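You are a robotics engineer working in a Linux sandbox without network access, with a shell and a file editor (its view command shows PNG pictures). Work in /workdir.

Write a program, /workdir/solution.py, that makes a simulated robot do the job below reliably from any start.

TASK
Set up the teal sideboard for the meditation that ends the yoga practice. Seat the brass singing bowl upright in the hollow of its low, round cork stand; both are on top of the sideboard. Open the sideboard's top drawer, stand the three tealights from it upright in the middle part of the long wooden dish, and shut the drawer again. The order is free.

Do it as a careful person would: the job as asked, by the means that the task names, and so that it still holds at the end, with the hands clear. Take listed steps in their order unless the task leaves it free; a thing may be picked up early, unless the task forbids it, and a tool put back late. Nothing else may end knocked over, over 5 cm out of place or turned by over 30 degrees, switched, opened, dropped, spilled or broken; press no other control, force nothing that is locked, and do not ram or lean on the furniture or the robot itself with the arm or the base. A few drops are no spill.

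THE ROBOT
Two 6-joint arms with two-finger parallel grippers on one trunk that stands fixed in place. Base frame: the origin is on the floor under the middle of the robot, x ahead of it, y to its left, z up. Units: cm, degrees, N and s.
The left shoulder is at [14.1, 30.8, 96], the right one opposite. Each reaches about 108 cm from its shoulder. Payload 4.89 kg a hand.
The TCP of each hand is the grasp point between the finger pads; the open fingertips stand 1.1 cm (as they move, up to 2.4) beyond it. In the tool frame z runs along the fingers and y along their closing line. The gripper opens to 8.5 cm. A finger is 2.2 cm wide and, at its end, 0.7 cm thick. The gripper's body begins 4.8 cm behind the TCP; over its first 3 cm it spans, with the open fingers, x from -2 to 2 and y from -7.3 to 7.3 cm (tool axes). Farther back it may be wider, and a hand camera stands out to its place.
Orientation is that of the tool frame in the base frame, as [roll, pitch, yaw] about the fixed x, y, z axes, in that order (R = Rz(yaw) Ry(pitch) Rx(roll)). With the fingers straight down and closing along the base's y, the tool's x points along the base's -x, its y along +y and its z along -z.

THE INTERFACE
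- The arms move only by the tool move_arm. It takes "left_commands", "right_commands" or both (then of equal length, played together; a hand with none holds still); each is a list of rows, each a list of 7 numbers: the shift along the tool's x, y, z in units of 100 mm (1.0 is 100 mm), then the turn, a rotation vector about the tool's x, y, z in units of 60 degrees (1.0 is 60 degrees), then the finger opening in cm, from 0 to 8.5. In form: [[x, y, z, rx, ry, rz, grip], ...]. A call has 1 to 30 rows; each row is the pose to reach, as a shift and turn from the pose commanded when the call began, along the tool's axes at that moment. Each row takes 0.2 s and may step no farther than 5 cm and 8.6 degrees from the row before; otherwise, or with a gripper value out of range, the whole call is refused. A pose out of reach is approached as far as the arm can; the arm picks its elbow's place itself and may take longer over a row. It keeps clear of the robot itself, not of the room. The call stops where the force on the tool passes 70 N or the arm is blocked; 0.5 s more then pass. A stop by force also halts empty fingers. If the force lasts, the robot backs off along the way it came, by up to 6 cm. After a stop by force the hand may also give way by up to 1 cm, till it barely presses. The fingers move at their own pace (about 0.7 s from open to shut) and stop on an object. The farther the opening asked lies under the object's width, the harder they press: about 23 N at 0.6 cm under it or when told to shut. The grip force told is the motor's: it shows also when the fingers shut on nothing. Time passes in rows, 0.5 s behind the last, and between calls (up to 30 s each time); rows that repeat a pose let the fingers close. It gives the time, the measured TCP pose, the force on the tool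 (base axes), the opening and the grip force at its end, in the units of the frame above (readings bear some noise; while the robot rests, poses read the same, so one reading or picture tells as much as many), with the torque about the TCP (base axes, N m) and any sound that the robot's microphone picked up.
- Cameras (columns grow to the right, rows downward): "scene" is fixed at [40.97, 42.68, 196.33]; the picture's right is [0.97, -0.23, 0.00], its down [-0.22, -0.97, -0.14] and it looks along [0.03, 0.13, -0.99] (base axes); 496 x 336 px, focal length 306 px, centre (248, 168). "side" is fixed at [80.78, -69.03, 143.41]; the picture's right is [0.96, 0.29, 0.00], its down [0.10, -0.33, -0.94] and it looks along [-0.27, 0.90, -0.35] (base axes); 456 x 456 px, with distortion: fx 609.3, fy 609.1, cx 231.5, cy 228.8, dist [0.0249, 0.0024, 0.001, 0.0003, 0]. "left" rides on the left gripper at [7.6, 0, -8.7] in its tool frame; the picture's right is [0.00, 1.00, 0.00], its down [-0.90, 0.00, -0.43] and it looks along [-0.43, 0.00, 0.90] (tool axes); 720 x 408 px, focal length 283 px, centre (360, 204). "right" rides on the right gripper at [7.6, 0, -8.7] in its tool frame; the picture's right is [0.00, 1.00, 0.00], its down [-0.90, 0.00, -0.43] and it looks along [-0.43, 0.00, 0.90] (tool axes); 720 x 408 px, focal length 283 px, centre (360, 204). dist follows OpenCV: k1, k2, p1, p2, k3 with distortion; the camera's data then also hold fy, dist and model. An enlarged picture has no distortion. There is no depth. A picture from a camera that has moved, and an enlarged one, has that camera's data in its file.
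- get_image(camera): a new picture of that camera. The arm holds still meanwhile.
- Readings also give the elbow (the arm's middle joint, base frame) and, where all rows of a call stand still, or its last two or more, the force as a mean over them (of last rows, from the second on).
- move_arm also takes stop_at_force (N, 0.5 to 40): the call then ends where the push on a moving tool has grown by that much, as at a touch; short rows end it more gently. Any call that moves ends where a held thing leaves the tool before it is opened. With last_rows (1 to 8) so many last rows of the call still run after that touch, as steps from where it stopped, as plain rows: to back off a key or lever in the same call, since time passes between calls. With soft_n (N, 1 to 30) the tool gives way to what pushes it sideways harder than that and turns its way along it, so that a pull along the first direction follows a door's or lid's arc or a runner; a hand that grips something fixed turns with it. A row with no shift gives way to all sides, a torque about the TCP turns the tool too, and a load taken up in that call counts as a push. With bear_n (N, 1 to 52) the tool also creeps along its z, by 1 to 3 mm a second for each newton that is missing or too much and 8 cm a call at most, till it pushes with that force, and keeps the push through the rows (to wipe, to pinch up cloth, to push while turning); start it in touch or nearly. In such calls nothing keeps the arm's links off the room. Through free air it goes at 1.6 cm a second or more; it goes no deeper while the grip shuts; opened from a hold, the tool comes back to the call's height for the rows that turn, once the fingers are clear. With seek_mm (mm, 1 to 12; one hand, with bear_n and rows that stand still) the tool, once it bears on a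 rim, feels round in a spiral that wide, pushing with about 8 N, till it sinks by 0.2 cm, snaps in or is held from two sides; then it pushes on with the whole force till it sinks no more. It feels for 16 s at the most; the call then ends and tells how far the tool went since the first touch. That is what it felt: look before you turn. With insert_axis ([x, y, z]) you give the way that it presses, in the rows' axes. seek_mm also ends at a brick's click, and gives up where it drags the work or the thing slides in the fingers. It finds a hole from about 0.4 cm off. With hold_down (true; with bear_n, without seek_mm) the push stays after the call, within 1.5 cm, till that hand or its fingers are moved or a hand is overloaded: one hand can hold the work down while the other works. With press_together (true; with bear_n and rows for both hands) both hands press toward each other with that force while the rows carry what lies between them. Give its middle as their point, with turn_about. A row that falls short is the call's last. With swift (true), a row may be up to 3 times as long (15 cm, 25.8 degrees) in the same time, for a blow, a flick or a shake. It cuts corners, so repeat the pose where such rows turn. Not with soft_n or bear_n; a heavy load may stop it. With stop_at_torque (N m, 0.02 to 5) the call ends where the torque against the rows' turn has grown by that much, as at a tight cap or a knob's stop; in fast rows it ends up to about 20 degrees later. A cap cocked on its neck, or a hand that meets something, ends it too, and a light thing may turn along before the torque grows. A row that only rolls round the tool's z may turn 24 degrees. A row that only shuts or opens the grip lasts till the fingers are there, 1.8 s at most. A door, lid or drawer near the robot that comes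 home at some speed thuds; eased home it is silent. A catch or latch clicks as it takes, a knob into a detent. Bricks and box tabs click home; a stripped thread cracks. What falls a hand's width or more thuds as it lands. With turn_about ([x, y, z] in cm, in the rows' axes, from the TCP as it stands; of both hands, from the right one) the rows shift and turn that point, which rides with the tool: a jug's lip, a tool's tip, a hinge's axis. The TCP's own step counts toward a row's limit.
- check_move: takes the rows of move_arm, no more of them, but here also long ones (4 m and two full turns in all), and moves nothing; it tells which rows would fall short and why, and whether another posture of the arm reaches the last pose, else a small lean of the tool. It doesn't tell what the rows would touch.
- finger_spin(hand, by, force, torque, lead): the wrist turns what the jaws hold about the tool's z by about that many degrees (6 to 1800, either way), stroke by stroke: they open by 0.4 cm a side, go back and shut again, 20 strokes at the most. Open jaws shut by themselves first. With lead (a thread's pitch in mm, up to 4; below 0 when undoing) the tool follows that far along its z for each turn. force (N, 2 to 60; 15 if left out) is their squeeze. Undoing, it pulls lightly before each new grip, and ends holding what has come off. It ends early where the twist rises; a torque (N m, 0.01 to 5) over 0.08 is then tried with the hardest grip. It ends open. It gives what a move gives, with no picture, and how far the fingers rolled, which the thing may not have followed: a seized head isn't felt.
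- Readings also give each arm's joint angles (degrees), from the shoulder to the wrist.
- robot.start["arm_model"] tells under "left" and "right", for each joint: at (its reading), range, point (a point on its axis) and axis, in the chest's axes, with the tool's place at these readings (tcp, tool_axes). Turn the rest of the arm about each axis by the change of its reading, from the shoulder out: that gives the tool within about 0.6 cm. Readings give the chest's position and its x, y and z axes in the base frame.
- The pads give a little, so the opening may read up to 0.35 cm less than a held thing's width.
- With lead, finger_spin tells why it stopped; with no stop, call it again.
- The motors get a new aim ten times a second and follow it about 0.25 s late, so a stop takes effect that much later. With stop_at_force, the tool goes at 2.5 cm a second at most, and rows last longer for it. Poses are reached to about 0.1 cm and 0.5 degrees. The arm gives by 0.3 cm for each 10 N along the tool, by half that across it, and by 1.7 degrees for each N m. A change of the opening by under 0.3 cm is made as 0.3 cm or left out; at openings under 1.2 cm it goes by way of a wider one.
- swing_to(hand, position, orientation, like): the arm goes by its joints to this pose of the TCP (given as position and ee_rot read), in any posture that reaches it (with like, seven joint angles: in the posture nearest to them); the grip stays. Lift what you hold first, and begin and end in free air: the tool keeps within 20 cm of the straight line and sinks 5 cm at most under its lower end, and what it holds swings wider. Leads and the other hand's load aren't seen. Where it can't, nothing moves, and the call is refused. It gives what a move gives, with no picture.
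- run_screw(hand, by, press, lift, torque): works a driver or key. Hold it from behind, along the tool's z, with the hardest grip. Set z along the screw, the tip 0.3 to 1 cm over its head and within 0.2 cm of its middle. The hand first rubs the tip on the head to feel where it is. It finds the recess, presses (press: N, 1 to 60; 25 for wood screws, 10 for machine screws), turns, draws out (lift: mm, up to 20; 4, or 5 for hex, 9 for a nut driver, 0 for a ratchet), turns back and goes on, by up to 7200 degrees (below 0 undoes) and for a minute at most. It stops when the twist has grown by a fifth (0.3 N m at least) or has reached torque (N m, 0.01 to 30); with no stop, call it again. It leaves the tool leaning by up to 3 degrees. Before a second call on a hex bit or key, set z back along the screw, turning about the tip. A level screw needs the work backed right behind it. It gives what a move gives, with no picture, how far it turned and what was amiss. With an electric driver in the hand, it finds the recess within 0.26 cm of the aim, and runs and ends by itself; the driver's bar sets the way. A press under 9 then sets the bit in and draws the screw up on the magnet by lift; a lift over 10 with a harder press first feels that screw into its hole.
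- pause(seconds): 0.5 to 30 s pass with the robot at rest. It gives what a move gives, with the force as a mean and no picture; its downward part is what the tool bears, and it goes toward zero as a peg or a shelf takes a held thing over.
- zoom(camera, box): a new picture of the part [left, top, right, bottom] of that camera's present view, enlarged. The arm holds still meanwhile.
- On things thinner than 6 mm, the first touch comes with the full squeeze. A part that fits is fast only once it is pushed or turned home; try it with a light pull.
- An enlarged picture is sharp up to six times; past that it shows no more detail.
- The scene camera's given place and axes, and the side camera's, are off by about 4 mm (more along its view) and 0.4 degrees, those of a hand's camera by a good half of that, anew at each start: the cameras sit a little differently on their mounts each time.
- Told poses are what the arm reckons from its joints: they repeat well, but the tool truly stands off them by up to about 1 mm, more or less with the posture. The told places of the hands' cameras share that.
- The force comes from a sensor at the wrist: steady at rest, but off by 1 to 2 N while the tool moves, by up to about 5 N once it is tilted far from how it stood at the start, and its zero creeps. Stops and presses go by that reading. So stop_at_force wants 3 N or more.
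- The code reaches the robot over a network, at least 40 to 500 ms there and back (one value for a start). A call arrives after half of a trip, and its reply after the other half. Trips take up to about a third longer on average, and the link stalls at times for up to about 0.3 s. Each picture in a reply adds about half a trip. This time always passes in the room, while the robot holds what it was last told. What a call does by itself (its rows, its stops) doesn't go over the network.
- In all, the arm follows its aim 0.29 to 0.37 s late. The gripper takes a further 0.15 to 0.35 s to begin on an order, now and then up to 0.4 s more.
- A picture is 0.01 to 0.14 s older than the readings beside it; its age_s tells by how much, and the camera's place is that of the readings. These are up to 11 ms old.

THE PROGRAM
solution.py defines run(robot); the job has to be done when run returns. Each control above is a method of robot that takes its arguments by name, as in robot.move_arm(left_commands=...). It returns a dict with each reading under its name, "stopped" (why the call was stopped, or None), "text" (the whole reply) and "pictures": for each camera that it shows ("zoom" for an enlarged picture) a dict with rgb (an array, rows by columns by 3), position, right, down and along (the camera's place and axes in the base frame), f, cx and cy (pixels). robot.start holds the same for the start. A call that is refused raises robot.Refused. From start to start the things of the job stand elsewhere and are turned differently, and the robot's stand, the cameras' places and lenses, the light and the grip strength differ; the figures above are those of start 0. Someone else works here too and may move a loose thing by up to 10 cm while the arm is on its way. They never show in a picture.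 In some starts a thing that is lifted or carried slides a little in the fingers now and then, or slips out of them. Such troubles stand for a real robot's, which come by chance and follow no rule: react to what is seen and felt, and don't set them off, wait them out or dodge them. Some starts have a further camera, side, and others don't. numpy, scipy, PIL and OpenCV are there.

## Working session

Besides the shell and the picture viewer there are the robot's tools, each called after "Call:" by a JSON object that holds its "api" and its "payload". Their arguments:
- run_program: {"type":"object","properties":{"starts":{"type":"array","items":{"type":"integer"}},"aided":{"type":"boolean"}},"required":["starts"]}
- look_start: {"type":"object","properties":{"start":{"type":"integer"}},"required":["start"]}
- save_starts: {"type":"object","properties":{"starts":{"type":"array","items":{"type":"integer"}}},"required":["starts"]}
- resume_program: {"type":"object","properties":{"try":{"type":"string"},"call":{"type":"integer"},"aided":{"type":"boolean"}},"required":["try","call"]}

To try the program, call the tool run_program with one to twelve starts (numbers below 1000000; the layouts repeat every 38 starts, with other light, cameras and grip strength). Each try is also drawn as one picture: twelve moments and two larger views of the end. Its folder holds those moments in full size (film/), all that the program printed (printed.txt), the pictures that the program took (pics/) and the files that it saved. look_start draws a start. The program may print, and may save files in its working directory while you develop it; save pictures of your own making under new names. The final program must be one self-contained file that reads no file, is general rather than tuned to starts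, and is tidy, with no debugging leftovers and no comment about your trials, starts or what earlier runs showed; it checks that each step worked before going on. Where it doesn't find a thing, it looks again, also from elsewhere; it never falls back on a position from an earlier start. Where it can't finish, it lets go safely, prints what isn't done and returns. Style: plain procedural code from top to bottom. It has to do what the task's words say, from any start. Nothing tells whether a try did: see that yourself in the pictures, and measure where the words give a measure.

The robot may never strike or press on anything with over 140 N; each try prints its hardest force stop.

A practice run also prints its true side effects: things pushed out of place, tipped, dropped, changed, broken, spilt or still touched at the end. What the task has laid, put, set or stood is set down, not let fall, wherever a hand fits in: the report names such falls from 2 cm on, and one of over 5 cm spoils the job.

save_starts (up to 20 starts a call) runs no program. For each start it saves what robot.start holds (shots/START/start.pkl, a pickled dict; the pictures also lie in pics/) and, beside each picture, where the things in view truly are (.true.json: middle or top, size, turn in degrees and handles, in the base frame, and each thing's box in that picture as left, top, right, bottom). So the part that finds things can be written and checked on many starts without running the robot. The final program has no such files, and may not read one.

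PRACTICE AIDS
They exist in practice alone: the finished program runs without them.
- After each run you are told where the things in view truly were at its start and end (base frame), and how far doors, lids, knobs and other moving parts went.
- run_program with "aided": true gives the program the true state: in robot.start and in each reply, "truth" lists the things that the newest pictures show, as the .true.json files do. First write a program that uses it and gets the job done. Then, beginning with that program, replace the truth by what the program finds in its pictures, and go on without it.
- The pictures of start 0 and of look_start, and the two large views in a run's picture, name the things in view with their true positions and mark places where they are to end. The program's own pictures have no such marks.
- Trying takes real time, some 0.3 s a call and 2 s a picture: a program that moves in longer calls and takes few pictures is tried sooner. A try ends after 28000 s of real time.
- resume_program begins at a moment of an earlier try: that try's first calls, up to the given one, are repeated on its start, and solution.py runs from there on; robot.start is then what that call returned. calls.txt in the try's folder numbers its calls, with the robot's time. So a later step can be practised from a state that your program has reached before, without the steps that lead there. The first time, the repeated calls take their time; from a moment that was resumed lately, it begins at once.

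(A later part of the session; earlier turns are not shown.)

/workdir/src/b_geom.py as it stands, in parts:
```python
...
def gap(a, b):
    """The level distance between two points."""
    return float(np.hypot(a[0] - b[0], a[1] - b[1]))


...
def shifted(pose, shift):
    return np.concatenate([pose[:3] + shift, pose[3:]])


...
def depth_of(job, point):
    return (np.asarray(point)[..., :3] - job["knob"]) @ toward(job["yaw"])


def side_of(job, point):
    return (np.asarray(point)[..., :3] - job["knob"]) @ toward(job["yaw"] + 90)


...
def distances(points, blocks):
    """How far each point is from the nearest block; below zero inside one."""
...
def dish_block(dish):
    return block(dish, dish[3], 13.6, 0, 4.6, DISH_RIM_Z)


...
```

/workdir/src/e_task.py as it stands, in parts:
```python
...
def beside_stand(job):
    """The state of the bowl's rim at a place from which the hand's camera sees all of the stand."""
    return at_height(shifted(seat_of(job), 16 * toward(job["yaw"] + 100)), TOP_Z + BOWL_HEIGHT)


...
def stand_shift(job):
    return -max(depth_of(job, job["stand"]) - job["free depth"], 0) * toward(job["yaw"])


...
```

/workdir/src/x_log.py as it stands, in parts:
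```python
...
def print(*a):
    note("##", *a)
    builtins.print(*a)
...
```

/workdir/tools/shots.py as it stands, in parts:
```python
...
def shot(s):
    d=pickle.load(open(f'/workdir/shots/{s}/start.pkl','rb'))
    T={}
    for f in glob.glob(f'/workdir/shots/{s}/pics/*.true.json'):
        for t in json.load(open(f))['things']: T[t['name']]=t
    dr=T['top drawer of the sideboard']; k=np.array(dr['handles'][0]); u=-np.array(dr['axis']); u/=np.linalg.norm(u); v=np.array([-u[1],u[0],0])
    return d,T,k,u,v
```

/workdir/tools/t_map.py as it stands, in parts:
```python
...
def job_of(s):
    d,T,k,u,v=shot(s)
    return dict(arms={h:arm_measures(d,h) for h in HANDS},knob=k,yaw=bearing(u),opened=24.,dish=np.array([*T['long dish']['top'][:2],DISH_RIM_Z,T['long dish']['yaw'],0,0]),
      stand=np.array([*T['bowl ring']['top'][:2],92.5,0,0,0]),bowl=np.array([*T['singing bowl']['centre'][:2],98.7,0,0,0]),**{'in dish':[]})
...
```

```bash
cd /workdir && cat -n src/e_task.py | sed -n 270,520p
```

```text
   270	    for _ in range(3):
   271	        if lower_into_dish(robot, job, hand, pose[4], offset):
   272	            release(robot, job, hand)
   273	            return look_into_dish(robot, job, hand, len(job["in dish"]) + 1)
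   274	        if not holding(job, hand):
   275	            raise Setback("the tealight has left the fingers")
   276	    raise Setback("the tealight does not come down in the dish")
   277	
   278	
   279	def stand_lights(robot, job):
   280	    for _ in range(8):
   281	        if lights_stood(job) < 3:
   282	            if job["opened"] < DRAWER_TRAVEL - 2.5:
   283	                open_drawer(robot, job)
   284	            stand_one_light(robot, job)
   285	
   286	
   287	# ---------------------------------------------------------------- the bowl
   288	
   289	def rim_pose(bowl, heading, tilt):
   290	    """The grasp of the bowl's wall, given the state of its rim."""
   291	    axes = tool_axes(pose_at(bowl[:3], heading, tilt))
   292	    return pose_at(placed(BOWL_WALL_RADIUS * axes[:, 1] - 1.7 * UP, bowl) - 0.53 * axes[:, 2], heading, tilt)
   293	
   294	
   295	def seat_of(job):
   296	    """The state of the seated bowl's rim."""
   297	    return np.array([*job["stand"][:2], SEAT_Z + BOWL_HEIGHT, 0, 0, 0])
   298	
   299	
   300	def beside_stand(job):
   301	    """The state of the bowl's rim at a place from which the hand's camera sees all of the stand."""
   302	    return at_height(shifted(seat_of(job), 16 * toward(job["yaw"] + 100)), TOP_Z + BOWL_HEIGHT)
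   303	
   304	
   305	def far_stance(job, hand, poses_at, opening, blocks):
   306	    """A heading and tilt that lean the hand away from the mirror and suit all of a step's poses."""
   307	    points = hand_points(opening)
   308	    for turn, tilt in sorted(product(range(-50, 51, 5), range(-20, -46, -5)), key=lambda s: abs(s[0]) / 2 + abs(s[1] + 30)):
   309	        heading = job["yaw"] + 145 + turn
   310	        poses = poses_at(heading, tilt)
   311	        if passable(job, hand, poses) and all(clearance(pose, points, blocks) > 1.0 for pose in poses):
   312	            return heading, tilt
   313	    raise Setback("the place is out of reach")
   314	
   315	
   316	def stand_shift(job):
   317	    return -max(depth_of(job, job["stand"]) - job["free depth"], 0) * toward(job["yaw"])
   318	
   319	
   320	def stand_poses(job, heading, tilt):
   321	    """From where the hand sees the stand, where it touches it, and where it leaves it."""
   322	    touch = touch_pose(job["stand"][:3] - toward(job["yaw"]), heading, tilt)
   323	    return [pose_at(at_height(job["stand"][:3] + 8 * toward(heading), CROSSING_Z), heading, tilt),
   324	            touch, at_height(touch, CROSSING_Z), shifted(touch, stand_shift(job))]
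   325	
   326	
   327	def ready_stand(robot, job, hand):
   328	    """The mirror's frame hangs too low for the seated bowl, so a stand close under it is drawn out a little."""
   329	    for _ in range(5):
   330	        stance = far_stance(job, hand, lambda heading, tilt: stand_poses(job, heading, tilt), 0.0,
   331	                            furniture_blocks(job) + dish_blocks(job["dish"]) + bowl_blocks(job))
   332	        travel(robot, job, hand, stand_poses(job, *stance)[0], 8.5)
   333	        confirm(robot, job, hand, "stand", 4.0)
   334	        job["free depth"] = max(job["free depth"], depth_of(job, job["stand"]) - STAND_LEEWAY)
   335	        if depth_of(job, job["stand"]) < job["free depth"] + 0.35:
   336	            return
   337	        drag(robot, job, hand, stand_poses(job, *stance)[1], stand_shift(job))
   338	        job["stand"] = shifted(job["stand"], stand_shift(job))
   339	    raise Setback("the stand stays under the mirror's frame")
   340	
   341	
   342	def bowl_tilt(job):
   343	    return np.hypot(*job["bowl"][4:])
   344	
   345	
   346	def take_bowl(robot, job, hand):
   347	    """Pinches the bowl's wall and draws it from under the mirror's frame. Gives the way from the TCP to the middle of its rim."""
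   348	    job["bowl"][4:] = 0
   349	    heading, tilt = far_stance(job, hand, lambda heading, tilt: [rim_pose(shifted(rim, lift * UP), heading, tilt)
   350	                                                                 for rim in (job["bowl"], seat_of(job)) for lift in (0, BOWL_LIFT + 0.5)],
   351	                               BOWL_OPENING, furniture_blocks(job) + dish_blocks(job["dish"]))
   352	    travel(robot, job, hand, shifted(rim_pose(job["bowl"], heading, tilt), 9 * UP), BOWL_OPENING)
   353	    for height, tolerance in ((4.5, 3.0), (0.0, 1.0)):
   354	        confirm(robot, job, hand, "bowl", tolerance)
   355	        job["bowl"][4:] *= bowl_tilt(job) > UPRIGHT
   356	        rim, pose = job["bowl"], rim_pose(job["bowl"], heading, tilt)
   357	        move(robot, job, hand, at_height(pose, where(job, hand)[2]))
   358	        if not move(robot, job, hand, shifted(pose, height * UP), pace=0.4, stop_at_force=4):
   359	            raise Setback("the hand met something on its way to the bowl")
   360	    seen = find_on_top(look(robot, job, hand), job, "bowl")
   361	    if seen is None or gap(seen, rim) > 0.8:
   362	        raise Setback("the bowl is not between the fingers")
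   363	    if grip(robot, job, hand, 0.0) < BOWL_HELD:
   364	        raise Setback("the fingers missed the bowl")
   365	    job["held"], job["back"] = "bowl", pose
   366	    way = depth_of(job, rim) - (FREE_DEPTH - 0.75)
   367	    if way > 0 and gap(rim, job["stand"]) > STAND_RADIUS:
   368	        move(robot, job, hand, shifted(pose, 0.3 * UP))
   369	        job["back"] = shifted(pose, -way * toward(job["yaw"]))
   370	        move(robot, job, hand, shifted(job["back"], 0.3 * UP), pace=0.5, stop_at_force=8)
   371	    return rotation_of(rim).inv().apply(rim[:3] - pose[:3])
   372	
   373	
   374	def carry_bowl(robot, job, hand, goal):
   375	    if not move(robot, job, hand, goal, pace=0.8, stop_at_force=12):
   376	        raise Setback("the bowl met something on its way" if holding(job, hand) else "the bowl has left the fingers")
   377	
   378	
   379	def bring_bowl_beside_stand(robot, job, hand, to_rim):
   380	    """Lifts the bowl, brings it upright beside the stand and gives the view that shows the stand in its place."""
   381	    upright = turned(job["back"], [*-job["bowl"][4:], 0], job["back"][:3])
   382	    aside = np.concatenate([beside_stand(job)[:3] - to_rim, upright[3:]])
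   383	    for goal in (at_height(where(job, hand), aside[2] + BOWL_LIFT), shifted(aside, BOWL_LIFT * UP)):
   384	        carry_bowl(robot, job, hand, goal)
   385	        if job["now"][hand + "_width"] < BOWL_FIRM:
   386	            raise Setback("the bowl has slid in the fingers")
   387	    job["bowl"], view = shifted(beside_stand(job), BOWL_LIFT * UP), look(robot, job, hand)
   388	    stand = find_on_top(view, job, "stand")
   389	    if stand is None:
   390	        raise Setback("the stand is not where it was")
   391	    if gap(stand, job["stand"]) > 0.6:
   392	        job["stand"] = stand
   393	    if depth_of(job, job["stand"]) > job["free depth"] + 0.7:
   394	        raise Setback("the stand is too close to the mirror's frame")
   395	    return view
   396	
   397	
   398	def seating_pose(view, job, hand, to_rim):
   399	    """The pose that has the bowl in the hollow, judged by a view of how far it has sagged or slid in the pinch."""
   400	    pose = where(job, hand)
   401	    guesses = [np.array([*(pose[:3] + to_rim - drop * UP), 0, 0, 0]) for drop in (0.3, 1.8)]
   402	    fits = [fit_outline(view, brassy(view), [shape_of("bowl")], guess, [0.6, 0.6, 1, 0, 1, 1], 25, 0.12) for guess in guesses]
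   403	    rim, _, share = max(fits, key=lambda fit: fit[2])
   404	    middle, seat_middle = (placed(-BOWL_HEIGHT / 2 * UP, state) for state in (rim if share > 0.5 else guesses[0], seat_of(job)))
   405	    goal = shifted(pose, seat_middle - middle)
   406	    return turned(goal, lean_for(job, hand, shifted(goal, 2 * UP), 0.2), seat_middle)
   407	
   408	
   409	def lower_into_stand(robot, job, hand, goal):
   410	    """Lowers the bowl until the stand bears its weight; the hollow centres the two on each other."""
   411	    if not move(robot, job, hand, shifted(goal, 2.0 * UP), pace=0.3, stop_at_force=5):
   412	        raise Setback("the bowl does not come down in the stand")
   413	    hanging = job["now"][hand + "_ft_force"][2]
   414	    set_down(robot, job, hand, goal[2] - 0.8)
   415	    while job["now"][hand + "_ft_force"][2] < hanging + BOWL_WEIGHT + 1.5:
   416	        pose = where(job, hand)
   417	        if pose[2] < goal[2] - 2.0 or not holding(job, hand):
   418	            raise Setback("the stand does not take the bowl's weight")
   419	        move(robot, job, hand, shifted(pose, -0.25 * UP))
   420	
   421	
   422	def seat_bowl(robot, job):
   423	    hand = work_with(robot, job, nearest_hand(job, job["bowl"], job["stand"]))
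   424	    view = overview(robot, job, hand, OVERVIEW_SIDES[0])
   425	    for name in ("dish", "bowl"):
   426	        locate(robot, job, hand, name, view)
   427	    if gap(job["bowl"], job["stand"]) > BOWL_RADIUS + STAND_RADIUS - 3:
   428	        ready_stand(robot, job, hand)
   429	    to_rim = take_bowl(robot, job, hand)
   430	    view = bring_bowl_beside_stand(robot, job, hand, to_rim)
   431	    over = at_height(seating_pose(view, job, hand, to_rim), where(job, hand)[2])
   432	    carry_bowl(robot, job, hand, shifted(over, -1.5 * toward(job["yaw"])))
   433	    seat, goal = seat_of(job), seating_pose(look(robot, job, hand), job, hand, to_rim)
   434	    lower_into_stand(robot, job, hand, goal)
   435	    release(robot, job, hand)
   436	    rise(robot, job, hand, goal[2] + 9)
   437	    job["bowl"] = seat
   438	    confirm(robot, job, hand, "bowl", 1.5)
   439	    if abs(job["bowl"][2] - seat[2]) > 0.5 or bowl_tilt(job) > UPRIGHT:
   440	        raise Setback("the bowl does not sit upright in the hollow")
   441	    job["seated"] = True
   442	
   443	
   444	# ---------------------------------------------------------------- the whole job
   445	
   446	def let_go(robot, job):
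   447	    """Puts back what the working hand holds, opens it and takes it clear."""
   448	    hand = job["hand"]
   449	    if holding(job, hand):
   450	        try:
   451	            height = CARRY_Z if job["held"] == "light" else max(where(job, hand)[2], job["back"][2] + 3.3)
   452	            if gap(where(job, hand), job["back"]) > 0.5:
   453	                travel(robot, job, hand, at_height(job["back"], height), height=height)
   454	        except (Setback, robot.Refused):
   455	            pass
   456	        set_down(robot, job, hand, min(where(job, hand)[2], job["back"][2] + 2) - 3.5)
   457	    release(robot, job, hand)
   458	
   459	
   460	def attempt(robot, job, step, tries):
   461	    for _ in range(tries):
   462	        try:
   463	            step(robot, job)
   464	            return True
   465	        except (Setback, robot.Refused) as trouble:
   466	            print(f"Setback: {trouble}.")
   467	        try:
   468	            let_go(robot, job)
   469	        except (Setback, robot.Refused) as trouble:
   470	            print(f"Setback: {trouble}.")
   471	    return False
   472	
   473	
   474	def inspect(robot, job):
   475	    """A last look over the top, to see that the tealights and the bowl are still where they were put."""
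   476	    hand = work_with(robot, job, nearest_hand(job, job["dish"], job["stand"]))
   477	    locate(robot, job, hand, "bowl", overview(robot, job, hand, OVERVIEW_SIDES[0]))
   478	    job["seated"] = job["seated"] and gap(job["bowl"], job["stand"]) < 3.0
   479	    look_into_dish(robot, job, hand, 3)
   480	
   481	
   482	def retire(robot, job):
   483	    for hand in (job["hand"], *HANDS):
   484	        rest(robot, job, hand)
   485	
   486	
   487	def left_undone(job):
   488	    parts = {f"{lights_stood(job)} of the 3 tealights stand in the dish's middle part": lights_stood(job) >= 3,
   489	             "the top drawer is not shut": job["opened"] <= 0.5,
   490	             "the singing bowl is not seated in its stand": job["seated"]}
   491	    return [words for words, done in parts.items() if not done]
   492	
   493	
   494	def run(robot):
   495	    job = {"now": robot.start, "arms": {hand: arm_measures(robot.start, hand) for hand in HANDS}, "opening": dict.fromkeys(HANDS, 8.5),
   496	           "hand": "left", "held": None, "opened": 0.0, "in dish": [], "tried": None, "free depth": FREE_DEPTH, "seated": False}
   497	    job["mounts"] = {hand: mount_error(view_of(robot.start["pictures"][hand]), where(job, hand)) for hand in HANDS}
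   498	    found = attempt(robot, job, survey, 2) and attempt(robot, job, locate_knob, 2)
   499	    for _ in range(2):
   500	        if found and left_undone(job):
   501	            if lights_stood(job) < 3 and attempt(robot, job, open_drawer, 3):
   502	                attempt(robot, job, stand_lights, 6)
   503	            if job["opened"] > 0.5:
   504	                attempt(robot, job, shut_drawer, 3)
   505	            if not job["seated"]:
   506	                attempt(robot, job, seat_bowl, 5)
   507	            attempt(robot, job, inspect, 2)
   508	    attempt(robot, job, retire, 2)
   509	    for words in left_undone(job):
   510	        print(f"Not done: {words}.")
```

```bash
cd /workdir && cat src/c1_see.py src/c2_find.py; cat src/x_log.py tools/build.sh tools/t_map.py
```

```text
# ---------------------------------------------------------------- pictures

def project(view, points):
    rays = points - view["position"]
    depth = np.maximum(rays @ view["along"], 0.5)
    return np.stack([view["cx"] + view["f"] * (rays @ view["right"]) / depth - 0.5,
                     view["cy"] + view["f"] * (rays @ view["down"]) / depth - 0.5], axis=-1)


def pixels_of(view, point, length):
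    """How many pixels a length at a point covers."""
    return length * float(view["f"]) / max((point[:3] - view["position"]) @ view["along"], 1.0)


def sample(image, pixels):
    pixels = pixels.astype(np.float32)
    return cv2.remap(image, pixels[..., 0], pixels[..., 1], cv2.INTER_LINEAR)


def view_of(picture):
    """A picture with its camera, its warmth (red against blue) and its brightness, both as logarithms."""
    view = {key: np.array(picture[key], dtype=float) for key in ("position", "right", "down", "along", "f", "cx", "cy")}
    red, green, blue = np.moveaxis(cv2.GaussianBlur(picture["rgb"].astype(np.float32), (0, 0), 0.7) + 6, -1, 0)
    return {**view, "warmth": np.log(red / blue), "brightness": np.log(red + green + blue), "free": np.ones_like(red)}


def from_tool(view, pose):
    """A hand camera's view in the frame of its own tool."""
    axes = tool_axes(pose)
    return {**view, "position": (view["position"] - pose[:3]) @ axes, **{key: view[key] @ axes for key in ("right", "down", "along")}}


def blanked(view, patches):
    """The view without the convex patches that some sets of pixels span."""
    hidden = np.zeros(view["free"].shape, np.uint8)
    for pixels in patches:
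        cv2.fillConvexPoly(hidden, cv2.convexHull(pixels.astype(np.int32)), 1)
    return {**view, "free": view["free"] * (1 - cv2.dilate(hidden, np.ones((5, 5), np.uint8)))}


def without_gripper(view, pose, opening):
    own = from_tool(view, pose)
    return blanked(view, [project(own, np.array(list(product(box[0:2], box[2:4], box[4:6])))) for box in hand_boxes(opening)])


def rings(*levels, power=2.0):
    """A convex shape made of level rings (height, half length, half width); a higher power makes them boxier."""
    angles = np.linspace(0, 2 * np.pi, 90, endpoint=False)
    unit = [np.sign(wave) * np.abs(wave) ** (2 / power) for wave in (np.cos(angles), np.sin(angles))]
    return np.concatenate([np.column_stack([a * unit[0], b * unit[1], np.full(90, z)]) for z, a, b in levels])


def rotation_of(state):
    return Rotation.from_rotvec([state[4], state[5], 0], degrees=True) * Rotation.from_euler("z", state[3], degrees=True)


def placed(points, state):
    """A shape's points at a state [x, y, z, angle, tip about x, tip about y]."""
    return rotation_of(state).apply(points) + state[:3]


def outline(view, shapes, state):
    """Points of the shapes that lie on their outlines in a view, and the outward directions there."""
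    points, outward = [], []
    for shape in shapes:
        pixels = project(view, placed(shape, state))
        hull = cv2.convexHull(pixels.astype(np.float32), returnPoints=False)[:, 0]
        hull = np.append(hull, hull[0])
        steps = np.diff(pixels[hull], axis=0)
        way = np.concatenate([[0], np.cumsum(np.linalg.norm(steps, axis=1))])
        marks = (np.arange(100) + 0.5) / 100 * way[-1]
        points.append(np.column_stack([np.interp(marks, way, column) for column in shape[hull].T]))
        across = steps[np.searchsorted(way, marks) - 1] @ [[0, -1], [1, 0]]
        outward.append(across / np.linalg.norm(across, axis=1, keepdims=True))
    return np.concatenate(points), np.concatenate(outward)


def fit_outline(view, image, shapes, guess, spread, reach, contrast, slack=0.24):
    """Lays the shapes' outlines on the edges where an image falls off outward by some contrast.

    The spread tells how far each part of the state may stray from the guess, the reach how many pixels
    far the first edges are sought, the slack how true the shapes are. Gives the state, the share of the
    outline in view, and the share of that which lies on an edge.
    """
    guess, spread = np.array(guess, dtype=float), np.array(spread, dtype=float)
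    change, close = np.zeros(6), np.clip(pixels_of(view, placed(shapes[0], guess).mean(axis=0), slack), 1.3, 3.0)
    for width in (reach, reach * 0.6, reach * 0.35, 3.0, 2.0, 1.5 * close):
        state = guess + change * spread
        points, outward = outline(view, shapes, state)
        pixels = project(view, placed(points, state))
        steps = np.arange(-np.ceil(width) - 1.5, np.ceil(width) + 1.6, 0.25)
        lines = pixels[:, None] + steps[:, None] * outward[:, None]
        values, free = sample(image, lines), sample(view["free"], lines) > 0.99
        falls = (values[:, :-12] - values[:, 12:]) * free[:, :-12] * free[:, 12:]
        best = np.argmax(falls * np.exp(-0.5 * (steps[6:-6] / max(width, 2.0)) ** 2), axis=1)
        shown = free[:, len(steps) // 2]
        edges = shown & (falls[np.arange(len(best)), best] > contrast) & (best > 0) & (best < falls.shape[1] - 1)
        if edges.sum() < 12:
            return state, shown.mean(), 0.0
        targets = pixels + steps[6:-6][best, None] * outward

        def misses(change):
            off = ((project(view, placed(points[edges], guess + change * spread)) - targets[edges]) * outward[edges]).sum(axis=1)
            scale = max(width / 4, 0.6)
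            return np.concatenate([np.sign(off) * np.sqrt(np.log1p((off / scale) ** 2)), change])

        change = least_squares(misses, change, method="lm", max_nfev=100).x
    return guess + change * spread, shown.mean(), (np.abs(steps[6:-6][best[edges]]) < close).sum() / shown.sum()


def mount_error(view, pose):
    """Judges a hand's camera by the pale strips on the wide open fingers.

    Gives how far it sits off its told place (tool frame), the warmth at which it shows grey, and how well the strips fit.
    """
    own = from_tool(view, pose)
    strips = [np.array(list(product([1.1], side * np.array(STRIP_Y), STRIP_Z))) for side in (-1, 1)]
    middle = np.array([[1.1, side * np.mean(STRIP_Y), z] for side in (-1, 1) for z in np.linspace(-1.8, -0.4, 6)])
    aside = np.sign(middle[:, 1:2]) * [0, 0.45, 0]
    shifts = np.array(list(product(np.arange(-0.7, 0.71, 0.07), np.arange(-0.6, 0.61, 0.06), [0])))
    inside, *beside = [sample(own["brightness"], project(own, shifts[:, None] + points)) for points in (middle, middle - aside, middle + aside)]
    shift = shifts[np.argmax(np.minimum(inside - np.maximum(*beside), 0.4).mean(axis=1))]
    lengthwise = np.arange(-1.4, -3.8, -0.02)
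    profile = sample(own["brightness"], project(own, middle[::6, None] * [1, 1, 0] + shift + lengthwise[:, None] * UP)).mean(axis=0)
    shift[2] = lengthwise[np.argmax(profile < profile[:15].mean() - 0.4 * (profile[:15].mean() - np.percentile(profile, 25)))] - STRIP_Z[0]
    state, _, share = fit_outline(own, own["brightness"], strips, [*shift, 0, 0, 0], [0.3, 0.3, 0.1, 0, 0, 0], 4, 0.05, 0.0)
    return -state[:3], float(sample(own["warmth"], project(own, middle[None] + state[:3])).mean()), share


def flatten(view, origin, axes, halves, cell):
    """A grid of points on a plane, and the pixels at which a view shows them."""
    first, second = np.meshgrid(*[np.arange(-half, half + cell, cell) for half in halves])
    grid = origin + first[..., None] * axes[0] + second[..., None] * axes[1]
    return grid, project(view, grid)


def mean_under(values, free, kernel):
    """The mean of the values in view under a kernel at each place, and how much of the kernel is in view."""
    kernel = kernel.astype(np.float32) / kernel.sum()
    total, shown = [cv2.filter2D(layer, -1, kernel, borderType=cv2.BORDER_CONSTANT) for layer in (values * free, free)]
    return total / np.maximum(shown, 0.05), shown


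def likely_places(view, image, ring, origin, axes, halves, angles, band, count):
    """The places and angles on a plane at which an image is highest inside a ring as against just outside."""
    cell, size = band / 3, np.abs(ring[:, :2]).max() + band
    grid, pixels = flatten(view, origin, axes, np.add(halves, size), cell)
    values, free = sample(image, pixels), sample(view["free"], pixels)
    margin, scores = int(size / cell), []
    for angle in angles:
        body = np.zeros((2 * margin + 3, 2 * margin + 3), np.uint8)
        cv2.fillConvexPoly(body, np.round((placed(ring, [0, 0, 0, angle, 0, 0])[:, :2] / cell + margin + 1) * 16).astype(np.int32), 1, shift=4)
        brush = cv2.getStructuringElement(cv2.MORPH_ELLIPSE, (7, 7))
        inside, shown = mean_under(values, free, body - cv2.erode(body, brush))
        outside, _ = mean_under(values, free, cv2.dilate(body, brush) - body)
        scores.append(((inside - outside) * np.clip(2.5 * shown - 0.5, 0, 1))[margin:-margin, margin:-margin])
    grid, score, best = grid[margin:-margin, margin:-margin], np.max(scores, axis=0), np.argmax(scores, axis=0)
    places = []
    while len(places) < count and score.max() > 0.04:
        peak = np.unravel_index(np.argmax(score), score.shape)
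        places.append(np.array([*grid[peak], angles[best[peak]] + bearing(axes[0]), 0, 0]))
        score[np.linalg.norm(grid - grid[peak], axis=-1) < 3] = 0
    return places


def best_fits(view, image, shape, places, spread, reach, contrast=0.12):
    """The places at which a shape's outline really shows, refined, the best first."""
    fits = [fit_outline(view, image, [shape], place, spread, np.clip(pixels_of(view, place, reach), 4, 25), contrast) for place in places]
    return [(state, share) for state, shown, share in sorted(fits, key=lambda fit: -fit[2]) if shown > 0.25 and share > 0.55]


def level_axes(job):
    return toward(job["yaw"]), toward(job["yaw"] + 90)


def tint(view):
    """Wood, cork and the knob are warmer than the teal paint. Weighted by the light, warmth keeps its edges where shadows fall."""
    light = np.exp(view["brightness"])
    return np.clip(2 * np.tanh(view["warmth"] / 2) * light / cv2.GaussianBlur(light, (0, 0), 8), -1.5, 1.5)


def brassy(view):
    """Brass is warm even where it mirrors the dark."""
    return np.clip(view["warmth"], -0.8, 1.0)


def plain(view):
    """The tops of the tealights are greyer and brighter than the wood round them."""
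    return 0.4 * view["brightness"] - np.minimum(np.abs(view["warmth"]), 0.8)


def shape_of(name):
    """The outline rings of a thing, counted down from the middle of its top."""
    if name == "dish":
        return rings((0, 18.15, 4.63), (-1.5, 17.35, 4.45), (-3.05, 15.6, 4.03), power=2.5)
    if name == "stand":
        return rings((-0.5, 6.12, 6.12), (0, 5.4, 5.4), (-2, 5.8, 5.8))
    return rings((0, 7.62, 7.62), (-1.6, 7.66, 7.66), (-3.2, 7.66, 7.66), (-4.7, 6.95, 6.95), (-5.9, 5.6, 5.6))


def find_on_top(view, job, name):
    """The state of the dish, the stand or the bowl, sought where it was and then all over the top; None if it does not show."""
    z, spread = {"dish": (DISH_RIM_Z, [1, 1, 0, 3, 0, 0]), "stand": (STAND_RIM_Z, [1, 1, 0, 0, 0, 0]),
                 "bowl": (TOP_Z + BOWL_HEIGHT, [1, 1, 0.5, 0, 3, 3])}[name]
    if name == "stand":
        view = blanked(view, [project(view, placed(shape_of(other), job[other])) for other in ("dish", "bowl") if other in job])
    image, shape, contrast = brassy(view) if name == "bowl" else tint(view), shape_of(name), 0.08 if name == "dish" else 0.12
    fits = best_fits(view, image, shape, [job[name]], spread, 1.0, contrast) if name in job else []
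    if not fits or fits[0][1] < 0.75:
        angles = np.arange(-90, 90, 4.0) if name == "dish" else [-job["yaw"]]
        sunk = 3.0 if name == "bowl" else 0.0
        places = likely_places(view, image, shape[:90] * (1 + sunk / 20), spot(job, 19, 10, z - sunk), level_axes(job), (16, 55), angles, 1.0, 4)
        fits += best_fits(view, image, shape, [at_height(place, z) for place in places], spread, 1.0 + sunk / 2, contrast)
    if not fits:
        return None
    state = max(fits, key=lambda fit: fit[1])[0]
    if name in job:
        state[3] = job[name][3] + wrapped(2 * (state[3] - job[name][3])) / 2
    return state


def find_knob(view, job, near, halves):
    """The middle of the top drawer's knob, sought on the sideboard's front round a point; None if it does not show."""
    heights = np.linspace(-0.98, 0.98, 11)
    shape = rings(*[(KNOB_RADIUS * up, KNOB_RADIUS * wide, wide) for up, wide in zip(heights, np.sqrt(1 - heights ** 2))])
    places = likely_places(view, tint(view), rings((0, KNOB_RADIUS, KNOB_RADIUS)), near, (toward(job["yaw"] + 90), UP), halves, [0.0], 0.5, 4)
    for place in places:
        place[:3] = view["position"] + (place[:3] - view["position"]) * (KNOB_Z - view["position"][2]) / (place[2] - view["position"][2])
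    fits = best_fits(view, tint(view), shape, places, [1, 1, 0, 0, 0, 0], 0.6)
    return fits[0][0][:3] if fits else None


def find_lights(view, middle, axes, halves, count=5, least=0.55):
    """The middles of the tealights' tops on a level plane round a point. They are the plain grey discs."""
    image, top = plain(view), rings((0, LIGHT_RADIUS, LIGHT_RADIUS))
    places = likely_places(view, image, top, middle, axes, halves, [0.0], 0.6, count)
    lights = []
    for state, share in best_fits(view, image, top, places, [1, 1, 0, 0, 0, 0], 0.6):
        pixels = project(view, placed(top * 0.6, state))[None]
        free = sample(view["free"], pixels) > 0.99
        grey = free.any() and abs(np.median(sample(view["warmth"], pixels)[free])) < 0.28
        if grey and share > least and all(gap(state, light) > 3 for light in lights):
            lights.append(state[:3])
    return lights


def find_front(view):
    """Where the sideboard stands, by the lace runner along the front of its dark teal top: a first guess of the knob, and the yaw."""
    cell, length, width = 0.8, 108, 8.6
    grid, pixels = flatten(view, np.array([70.0, 0.0, TOP_Z]), np.eye(3), (75, 130), cell)
    free, warmth, brightness = [sample(view[key], pixels) for key in ("free", "warmth", "brightness")]
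    warmth, brightness = warmth - np.median(warmth[free > 0.5]), brightness - np.median(brightness[free > 0.5])
    pattern = sample(np.sqrt(np.maximum(cv2.cornerMinEigenVal(np.exp(view["brightness"]), 5, 1), 0)), pixels)
    pattern = cv2.morphologyEx(np.clip(pattern / np.median(pattern[free > 0.5]) / 3 - 0.3, 0, 1), cv2.MORPH_OPEN, np.ones((5, 5)))
    lace = pattern * np.exp(-(warmth / 0.4) ** 2) * np.clip(2 * brightness + 1, 0, 1)
    teal = np.clip(-warmth / 0.5, 0, 1) * np.clip(-2 * brightness, 0, 1)
    first, second = np.meshgrid(*[np.arange(-85, 86) * cell] * 2)
    within_reach = (np.abs(grid[..., 0] - 70) < 28) & (np.abs(grid[..., 1]) < 60)
    best = (0.0, np.array([55.0, 0.0, KNOB_Z]), 0.0)
    for yaw in np.arange(-60, 60.1, 1.0):
        depth, side = (first * toward(angle)[0] + second * toward(angle)[1] for angle in (yaw, yaw + 90))
        runner, behind = (np.abs(depth) < width / 2) & (np.abs(side) < length / 2), (np.abs(depth - 18) < 12) & (np.abs(side) < length / 2)
        around = (np.abs(depth) < width / 2 + 3) & (np.abs(side) < length / 2 + 10) & ~runner
        (inside, shown), (outside, _), (paint, _) = mean_under(lace, free, runner), mean_under(lace, free, around), mean_under(teal, free, behind)
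        score = (inside - outside) * np.minimum(paint, 0.3) * np.sqrt(np.maximum(shown, 0)) * within_reach
        peak = np.unravel_index(np.argmax(score), score.shape)
        if score[peak] > best[0]:
            best = (score[peak], at_height(grid[peak] - 5.7 * toward(yaw) + 2.5 * toward(yaw + 90), KNOB_Z), yaw)
    return best


def find_opening(view, job):
    """How far the drawer stands open, by its teal front as seen from above; None if that does not show."""
    front = np.array(list(product((2.35, 3.95), (-14.2, 14.2), (83.9, 86.0))))
    guesses = [np.array([*spot(job, -opened, 0, 0), job["yaw"], 0, 0]) for opened in np.arange(DRAWER_TRAVEL, 3, -1.0)]
    fits = [fit_outline(view, -view["warmth"], [front], guess, [0.7, 0.7, 0, 0, 0, 0], 10, 0.12) for guess in guesses]
    state, shown, share = max(fits, key=lambda fit: fit[1] * fit[2])
    return -depth_of(job, state) if shown * share > 0.55 else None

# ================= development logging
import pickle, builtins, inspect as _inspect
LOG = []
TRACE = open("trace.txt", "w")
CALLS = [0]
TRUTH = [[]]
def note(*a):
    builtins.print(*a, file=TRACE, flush=True)
def print(*a):
    note("##", *a)
    builtins.print(*a)
def r2(a): return np.round(a, 2).tolist()
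_send = send
def send(robot, job, hand, rows, **options):
    ok = _send(robot, job, hand, rows, **options)
    n = job["now"]; CALLS[0] += 1
    p = where(job, hand)
    uv = (round(float(depth_of(job, p)), 2), round(float(side_of(job, p)), 2)) if "knob" in job else ""
    note(CALLS[0], "t", n["t"], hand[0], len(rows), r2(p), "uv", uv, "F", n[hand + "_ft_force"], "w", n[hand + "_width"], options, n["stopped"] or "", *[l for l in n["text"].split("\n") if "reach" in l or "sound" in l.lower() or "heard" in l])
    return ok
class Spy:
    def __init__(self, robot): self.robot = robot
    def get_image(self, camera):
        self.reply = self.robot.get_image(camera=camera)
        return self.reply
_look = look
def look(robot, job, hand):
    spy = Spy(robot); view = _look(spy, job, hand); CALLS[0] += 1
    TRUTH[0] = spy.reply.get("truth", [])
    tag = "/".join(f.function for f in _inspect.stack()[1:3])
    LOG.append(pickle.loads(pickle.dumps(dict(tag=tag, camera=hand, truth=TRUTH[0], t=spy.reply.get("t"), call=CALLS[0],
               now={k: v for k, v in job["now"].items() if k not in ("pictures", "truth", "arm_model")}, job={k: v for k, v in job.items() if k != "now"}))))
    pickle.dump(LOG, open("log.pkl", "wb"))
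    note(CALLS[0], "look", tag)
    return view
def named(name): return [t for t in TRUTH[0] if t["name"] == name]
_find_on_top, _find_knob, _find_lights, _find_front = find_on_top, find_knob, find_lights, find_front
def find_on_top(view, job, name):
    s = _find_on_top(view, job, name); t = named({"dish": "long dish", "stand": "bowl ring", "bowl": "singing bowl"}[name])
    err = ""
    if s is not None and t:
        e = s[:2] - (t[0]["centre"] if name == "bowl" else t[0]["top"])[:2]
        err = r2([e @ toward(s[3])[:2], e @ toward(s[3] + 90)[:2], wrapped(2 * (s[3] - t[0]["yaw"])) / 2]) if name == "dish" else r2(e)
        if name == "bowl": err = (err, t[0]["centre"][2], t[0]["tilt"])
    note("   F", name, None if s is None else r2(s), "ERR", err)
    return s
def find_knob(view, job, *a):
    s = _find_knob(view, job, *a); t = named("top drawer of the sideboard")
    note("   F knob", None if s is None else r2(s), "ERR", r2(s - t[0]["handles"][0]) if t and s is not None else "")
    return s
def find_lights(view, *a):
    S = _find_lights(view, *a); L = [np.array(t["centre"]) for t in named("tealight")]
    note("   F lights", [r2(s) for s in S], "ERR", [r2((s - min(L, key=lambda l: gap(l, s)))[:2]) for s in S] if L else "", "true", [(t["centre"], t["tilt"]) for t in named("tealight")])
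    return S
def find_front(view):
    r = _find_front(view); note("   F front", round(float(r[0]), 3), r2(r[1]), r[2]); return r
#!/bin/sh
# build.sh [extra files]: concatenates the sources
cd /workdir/src; cat a_head.py b_geom.py c1_see.py c2_find.py d_motion.py d2_look.py e_task.py "$@" > ../solution.py
import sys; sys.path.insert(0,'/workdir/tools')
exec(''.join(open('/workdir/src/'+f).read() for f in ('a_head.py','b_geom.py','c1_see.py','c2_find.py','d_motion.py','d2_look.py','e_task.py')))
from shots import *
def job_of(s):
    d,T,k,u,v=shot(s)
    return dict(arms={h:arm_measures(d,h) for h in HANDS},knob=k,yaw=bearing(u),opened=24.,dish=np.array([*T['long dish']['top'][:2],DISH_RIM_Z,T['long dish']['yaw'],0,0]),
      stand=np.array([*T['bowl ring']['top'][:2],92.5,0,0,0]),bowl=np.array([*T['singing bowl']['centre'][:2],98.7,0,0,0]),**{'in dish':[]})
def row(a):
    s,dep=a; job=job_of(s); hand=nearest_hand(job,spot(job,-12,0,0),job['dish'])
    leans={t:slot_pose(job,hand,-6,t,UP)[1] for t in range(-15,16,5)}; tilts=[t for t,l in leans.items() if l<min(leans.values())+2]
    return '%4.1f '%dep+' '.join('%4.1f'%min(best_grasp(job,hand,spot(job,dep-24,sd,76.05),[],tilts)[0],9) for sd in(-11,-9.5,-8,-6.5,-5,-2.5,0,5,8,11))+' '+str(tilts[::len(tilts)-1 or 1])
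if __name__=='__main__':
    from multiprocessing import Pool
    for s in eval(sys.argv[1]): print(s); print('\n'.join(Pool(2).map(row,[(s,d) for d in(6.6,8,9.5,11,13,15,17,19,21,23)])))
```

```bash
cd /workdir && cp solution.py /tmp/prev_solution.py && tools/build.sh x_log.py && diff /tmp/prev_solution.py solution.py; ls runs | tail -5; cat tools/summ.py
```

```text
39c39
< BOWL_OPENING, BOWL_HELD = 3.5, 0.12
---
> BOWL_OPENING, BOWL_HELD, BOWL_FIRM, BOWL_LIFT = 3.5, 0.12, 0.5, 6.5
43c43
< FREE_DEPTH = FRAME_DEPTH - BOWL_RADIUS - 0.6
---
> FREE_DEPTH, STAND_LEEWAY = FRAME_DEPTH - BOWL_RADIUS - 0.85, 4.4
1037,1042d1036
< def bowl_lift(job):
<     """The bowl is carried just over the stand's rim, and higher only where the dish is in its way."""
<     path = np.vstack([np.linspace(end, beside_stand(job), 12)[:, :3] for end in (job["bowl"], seat_of(job))])
<     return 3.3 if distances(path * [1, 1, 0], [dish_block(job["dish"])]).min() > BOWL_RADIUS - 1 else 6.5
< 
< 
1055c1049
<     return -max(depth_of(job, job["stand"]) - FREE_DEPTH + 0.25, 0) * toward(job["yaw"])
---
>     return -max(depth_of(job, job["stand"]) - job["free depth"], 0) * toward(job["yaw"])
1072c1066,1067
<         if depth_of(job, job["stand"]) < FREE_DEPTH + 0.1:
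---
>         job["free depth"] = max(job["free depth"], depth_of(job, job["stand"]) - STAND_LEEWAY)
>         if depth_of(job, job["stand"]) < job["free depth"] + 0.35:
1087c1082
<                                                                  for rim in (job["bowl"], seat_of(job)) for lift in (0, 7)],
---
>                                                                  for rim in (job["bowl"], seat_of(job)) for lift in (0, BOWL_LIFT + 0.5)],
1103c1098
<     way = depth_of(job, rim) - (FREE_DEPTH - 1.0)
---
>     way = depth_of(job, rim) - (FREE_DEPTH - 0.75)
1116,1123c1111,1127
< def bowl_in_hand(view, job, pose, to_rim):
<     """The bowl sags about the pinch. Gives the state of its rim, and its turn since it stood upright."""
<     shape = shape_of("bowl") + to_rim
<     guesses = [np.array([*pose[:3], 0, *tips]) for tips in ((0, 0), job["bowl"][4:])]
<     fits = [fit_outline(view, brassy(view), [shape], guess, [0.1, 0.1, 0.2, 6, 3, 3], 25, 0.12) for guess in guesses]
<     pinch, _, share = max(fits, key=lambda fit: fit[2])
<     pinch = pinch if share > 0.5 else guesses[0]
<     return np.array([*placed(to_rim, pinch), 0, *pinch[4:]]), rotation_of(pinch).as_rotvec(degrees=True)
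---
> def bring_bowl_beside_stand(robot, job, hand, to_rim):
>     """Lifts the bowl, brings it upright beside the stand and gives the view that shows the stand in its place."""
>     upright = turned(job["back"], [*-job["bowl"][4:], 0], job["back"][:3])
>     aside = np.concatenate([beside_stand(job)[:3] - to_rim, upright[3:]])
>     for goal in (at_height(where(job, hand), aside[2] + BOWL_LIFT), shifted(aside, BOWL_LIFT * UP)):
>         carry_bowl(robot, job, hand, goal)
>         if job["now"][hand + "_width"] < BOWL_FIRM:
>             raise Setback("the bowl has slid in the fingers")
>     job["bowl"], view = shifted(beside_stand(job), BOWL_LIFT * UP), look(robot, job, hand)
>     stand = find_on_top(view, job, "stand")
>     if stand is None:
>         raise Setback("the stand is not where it was")
>     if gap(stand, job["stand"]) > 0.6:
>         job["stand"] = stand
>     if depth_of(job, job["stand"]) > job["free depth"] + 0.7:
>         raise Setback("the stand is too close to the mirror's frame")
>     return view
1127,1130c1131,1137
<     """The pose that has the bowl upright in the hollow, judged by how it hangs in the fingers now."""
<     job["bowl"], sag = bowl_in_hand(view, job, where(job, hand), to_rim)
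<     middle, seat_middle = (placed(-BOWL_HEIGHT / 2 * UP, rim) for rim in (job["bowl"], seat_of(job)))
<     goal = shifted(turned(where(job, hand), -sag * (bowl_tilt(job) > UPRIGHT - 1), middle), seat_middle - middle)
---
>     """The pose that has the bowl in the hollow, judged by a view of how far it has sagged or slid in the pinch."""
>     pose = where(job, hand)
>     guesses = [np.array([*(pose[:3] + to_rim - drop * UP), 0, 0, 0]) for drop in (0.3, 1.8)]
>     fits = [fit_outline(view, brassy(view), [shape_of("bowl")], guess, [0.6, 0.6, 1, 0, 1, 1], 25, 0.12) for guess in guesses]
>     rim, _, share = max(fits, key=lambda fit: fit[2])
>     middle, seat_middle = (placed(-BOWL_HEIGHT / 2 * UP, state) for state in (rim if share > 0.5 else guesses[0], seat_of(job)))
>     goal = shifted(pose, seat_middle - middle)
1155,1167c1162,1164
<     aside, lift = shifted(job["back"] * [0, 0, 0, 1, 1, 1], beside_stand(job)[:3] - to_rim), bowl_lift(job)
<     carry_bowl(robot, job, hand, at_height(where(job, hand), aside[2] + lift))
<     carry_bowl(robot, job, hand, shifted(aside, lift * UP))
<     job["back"], view = aside, look(robot, job, hand)
<     job["bowl"], _ = bowl_in_hand(view, job, where(job, hand), to_rim)
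<     stand = find_on_top(view, job, "stand")
<     if stand is None:
<         raise Setback("the stand is not where it was")
<     if gap(stand, job["stand"]) > 0.6:
<         job["stand"] = stand
<     if depth_of(job, job["stand"]) > FREE_DEPTH + 0.45:
<         raise Setback("the stand is too close to the mirror's frame")
<     carry_bowl(robot, job, hand, shifted(seating_pose(view, job, hand, to_rim), (lift - 0.7) * UP - 1.5 * toward(job["yaw"])))
---
>     view = bring_bowl_beside_stand(robot, job, hand, to_rim)
>     over = at_height(seating_pose(view, job, hand, to_rim), where(job, hand)[2])
>     carry_bowl(robot, job, hand, shifted(over, -1.5 * toward(job["yaw"])))
1231c1228
<            "hand": "left", "held": None, "opened": 0.0, "in dish": [], "tried": None, "seated": False}
---
>            "hand": "left", "held": None, "opened": 0.0, "in dish": [], "tried": None, "free depth": FREE_DEPTH, "seated": False}
029_start108
029_start88
029_start89
029_start93
029_start99
"""summ.py runs...: final truth figures and setbacks of aided runs"""
import sys,pickle,re,numpy as np
for run in sys.argv[1:]:
    L=pickle.load(open(run+'/log.pkl','rb')); tr=open(run+'/trace.txt').read()
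    last={}
    for e in L:
        for t in e['truth']: last[t['name']]=t
    b,s,d=last.get('singing bowl'),last.get('bowl ring'),last.get('long dish')
    ls=[t for t in L[-1]['truth'] if t['name']=='tealight']
    a=np.radians(d['yaw']); ax=np.array([[np.cos(a),np.sin(a)],[-np.sin(a),np.cos(a)]])
    seat=re.findall(r'look confirm/seat_bowl\n   F bowl \[(.*?)\]',tr)
    first=re.search(r'look look_into_drawer.*\n   F lights.*true (.*)',tr); job=[e for e in L if e['tag'].startswith('look_into_drawer')][0]['job']; y=np.radians(job['yaw'])
    print(run.split('/')[-1],'bowl',np.round(np.array(b['centre'][:2])-s['top'][:2],1),b['centre'][2],b['tilt'],'seen',[[round(float(x),1) for x in np.array(q.split(','))[[2,4,5]]] for q in seat],
      'lights',[(*np.round(ax@(np.array(t['centre'][:2])-d['top'][:2]),1).tolist(),t['tilt']) for t in ls],'drags',len(re.findall(r"w 0.0 \{'stop_at_force': 12\}",tr)),
      'from',[np.round(np.array([[np.cos(y),np.sin(y)],[-np.sin(y),np.cos(y)]])@(np.array(c[:2])-job['knob'][:2])+[24,0]).astype(int).tolist() for c,_ in eval(first.group(1))])
```

View /workdir/start0/pics/000_scene.png

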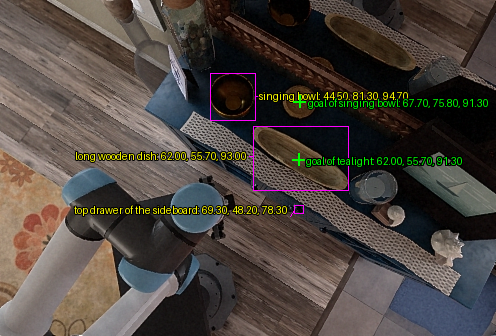

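```bash
cd /workdir && cat tools/shots.py && sed -i "s/\*\*{'in dish':\[\]})/**{'in dish':[],'free depth':FREE_DEPTH})/" tools/t_map.py && cat > tools/t_beside.py <<'E'
import sys; sys.path.insert(0,'/workdir/tools')
from t_map import *
for s in range(38):
    job=job_of(s); d,T,k,u,v=shot(s)
    job['stand']=shifted(job['stand'],stand_shift(job))
    b=beside_stand(job)
    others=[(n,round(gap(b,t.get('centre',t.get('top'))),0)) for n,t in T.items() if n not in('singing bowl','bowl ring','long dish') and (t.get('centre') or t.get('top')) and gap(b,t.get('centre',t.get('top')))<25]
    print(s,'bowl uv',np.round([depth_of(job,job['bowl']),side_of(job,job['bowl'])]),'stand',np.round([depth_of(job,job['stand']),side_of(job,job['stand'])]),'beside',np.round([depth_of(job,b),side_of(job,b)]),'dish dist %.1f'%distances(b[:3]*[1,1,0],[dish_block(job['dish'])]),others)
E
python3 tools/t_beside.py
```

```text
import pickle,json,glob,numpy as np
def shot(s):
    d=pickle.load(open(f'/workdir/shots/{s}/start.pkl','rb'))
    T={}
    for f in glob.glob(f'/workdir/shots/{s}/pics/*.true.json'):
        for t in json.load(open(f))['things']: T[t['name']]=t
    dr=T['top drawer of the sideboard']; k=np.array(dr['handles'][0]); u=-np.array(dr['axis']); u/=np.linalg.norm(u); v=np.array([-u[1],u[0],0])
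    return d,T,k,u,v
0 bowl uv [20. 41.] stand [28. 21.] beside [25. 36.] dish dist 11.8 []
1 bowl uv [20. 41.] stand [28. 23.] beside [25. 39.] dish dist 13.8 []
2 bowl uv [24. 42.] stand [28. 22.] beside [25. 38.] dish dist 13.0 []
3 bowl uv [28. 40.] stand [28. 19.] beside [25. 35.] dish dist 10.9 []
4 bowl uv [27. 41.] stand [28. 21.] beside [25. 37.] dish dist 12.4 []
5 bowl uv [28. 41.] stand [28. 22.] beside [25. 38.] dish dist 12.9 [('ink flower tile', 23.0)]
6 bowl uv [28. 40.] stand [28. 16.] beside [25. 32.] dish dist 8.7 [('long wooden dish', 24.0)]
7 bowl uv [20. 41.] stand [28. 23.] beside [25. 39.] dish dist 13.6 []
8 bowl uv [22. 41.] stand [28. 22.] beside [25. 38.] dish dist 13.0 []
9 bowl uv [30. 42.] stand [28. 14.] beside [25. 30.] dish dist 7.9 [('long wooden dish', 22.0)]
10 bowl uv [29. 42.] stand [28. 22.] beside [25. 38.] dish dist 12.9 []
11 bowl uv [21. 41.] stand [28. 13.] beside [25. 28.] dish dist 7.1 [('long wooden dish', 21.0)]
12 bowl uv [30. 38.] stand [27. 18.] beside [25. 34.] dish dist 9.7 []
13 bowl uv [30. 41.] stand [28. 21.] beside [25. 37.] dish dist 13.6 [('ink flower tile', 24.0)]
14 bowl uv [26. 41.] stand [28. 23.] beside [25. 39.] dish dist 13.8 [('ink flower tile', 22.0)]
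15 bowl uv [20. 41.] stand [28. 22.] beside [25. 38.] dish dist 13.3 []
16 bowl uv [27. 41.] stand [28. 24.] beside [25. 40.] dish dist 14.7 [('ink flower tile', 21.0), ('cork lid', 21.0), ('blue speckled glass ball', 21.0), ('tall glass jar', 21.0)]
17 bowl uv [18. 41.] stand [28. 25.] beside [25. 41.] dish dist 15.7 []
18 bowl uv [23. 40.] stand [28. 22.] beside [25. 38.] dish dist 26.3 []
19 bowl uv [28. 39.] stand [28. 16.] beside [25. 32.] dish dist 8.6 [('long wooden dish', 24.0)]
20 bowl uv [28. 43.] stand [28. 14.] beside [25. 30.] dish dist 7.7 [('long wooden dish', 22.0)]
21 bowl uv [26. 43.] stand [28. 19.] beside [25. 35.] dish dist 9.6 [('long wooden dish', 24.0)]
22 bowl uv [21. 40.] stand [28. 20.] beside [25. 35.] dish dist 11.0 []
23 bowl uv [20. 41.] stand [28. 21.] beside [25. 36.] dish dist 11.9 []
24 bowl uv [31. 38.] stand [28. 13.] beside [25. 29.] dish dist 7.2 [('long wooden dish', 21.0)]
25 bowl uv [21. 39.] stand [27. 18.] beside [25. 34.] dish dist 9.7 []
26 bowl uv [29. 41.] stand [28. 20.] beside [25. 35.] dish dist 11.0 []
27 bowl uv [30. 39.] stand [28. 22.] beside [25. 38.] dish dist 13.1 []
28 bowl uv [20. 41.] stand [28. 21.] beside [25. 37.] dish dist 11.2 []
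29 bowl uv [20. 41.] stand [28. 22.] beside [25. 37.] dish dist 12.7 [('ink flower tile', 23.0)]
30 bowl uv [25. 43.] stand [28. 22.] beside [25. 37.] dish dist 12.6 []
31 bowl uv [20. 41.] stand [28. 23.] beside [25. 39.] dish dist 13.7 [('ink flower tile', 22.0), ('cork lid', 23.0), ('blue speckled glass ball', 23.0), ('tall glass jar', 23.0)]
32 bowl uv [21. 42.] stand [28. 23.] beside [25. 38.] dish dist 13.4 []
33 bowl uv [28. 40.] stand [27. 18.] beside [25. 34.] dish dist 11.9 [('long wooden dish', 25.0)]
34 bowl uv [24. 42.] stand [28. 23.] beside [25. 39.] dish dist 13.8 [('ink flower tile', 22.0)]
35 bowl uv [20. 41.] stand [27. 25.] beside [24. 41.] dish dist 28.7 [('ink flower tile', 20.0)]
36 bowl uv [23. 42.] stand [28. 22.] beside [25. 38.] dish dist 12.7 [('ink flower tile', 23.0), ('cork lid', 24.0), ('tall glass jar', 24.0), ('blue speckled glass ball', 24.0)]
37 bowl uv [29. 36.] stand [28. 17.] beside [25. 33.] dish dist 9.5 []
```

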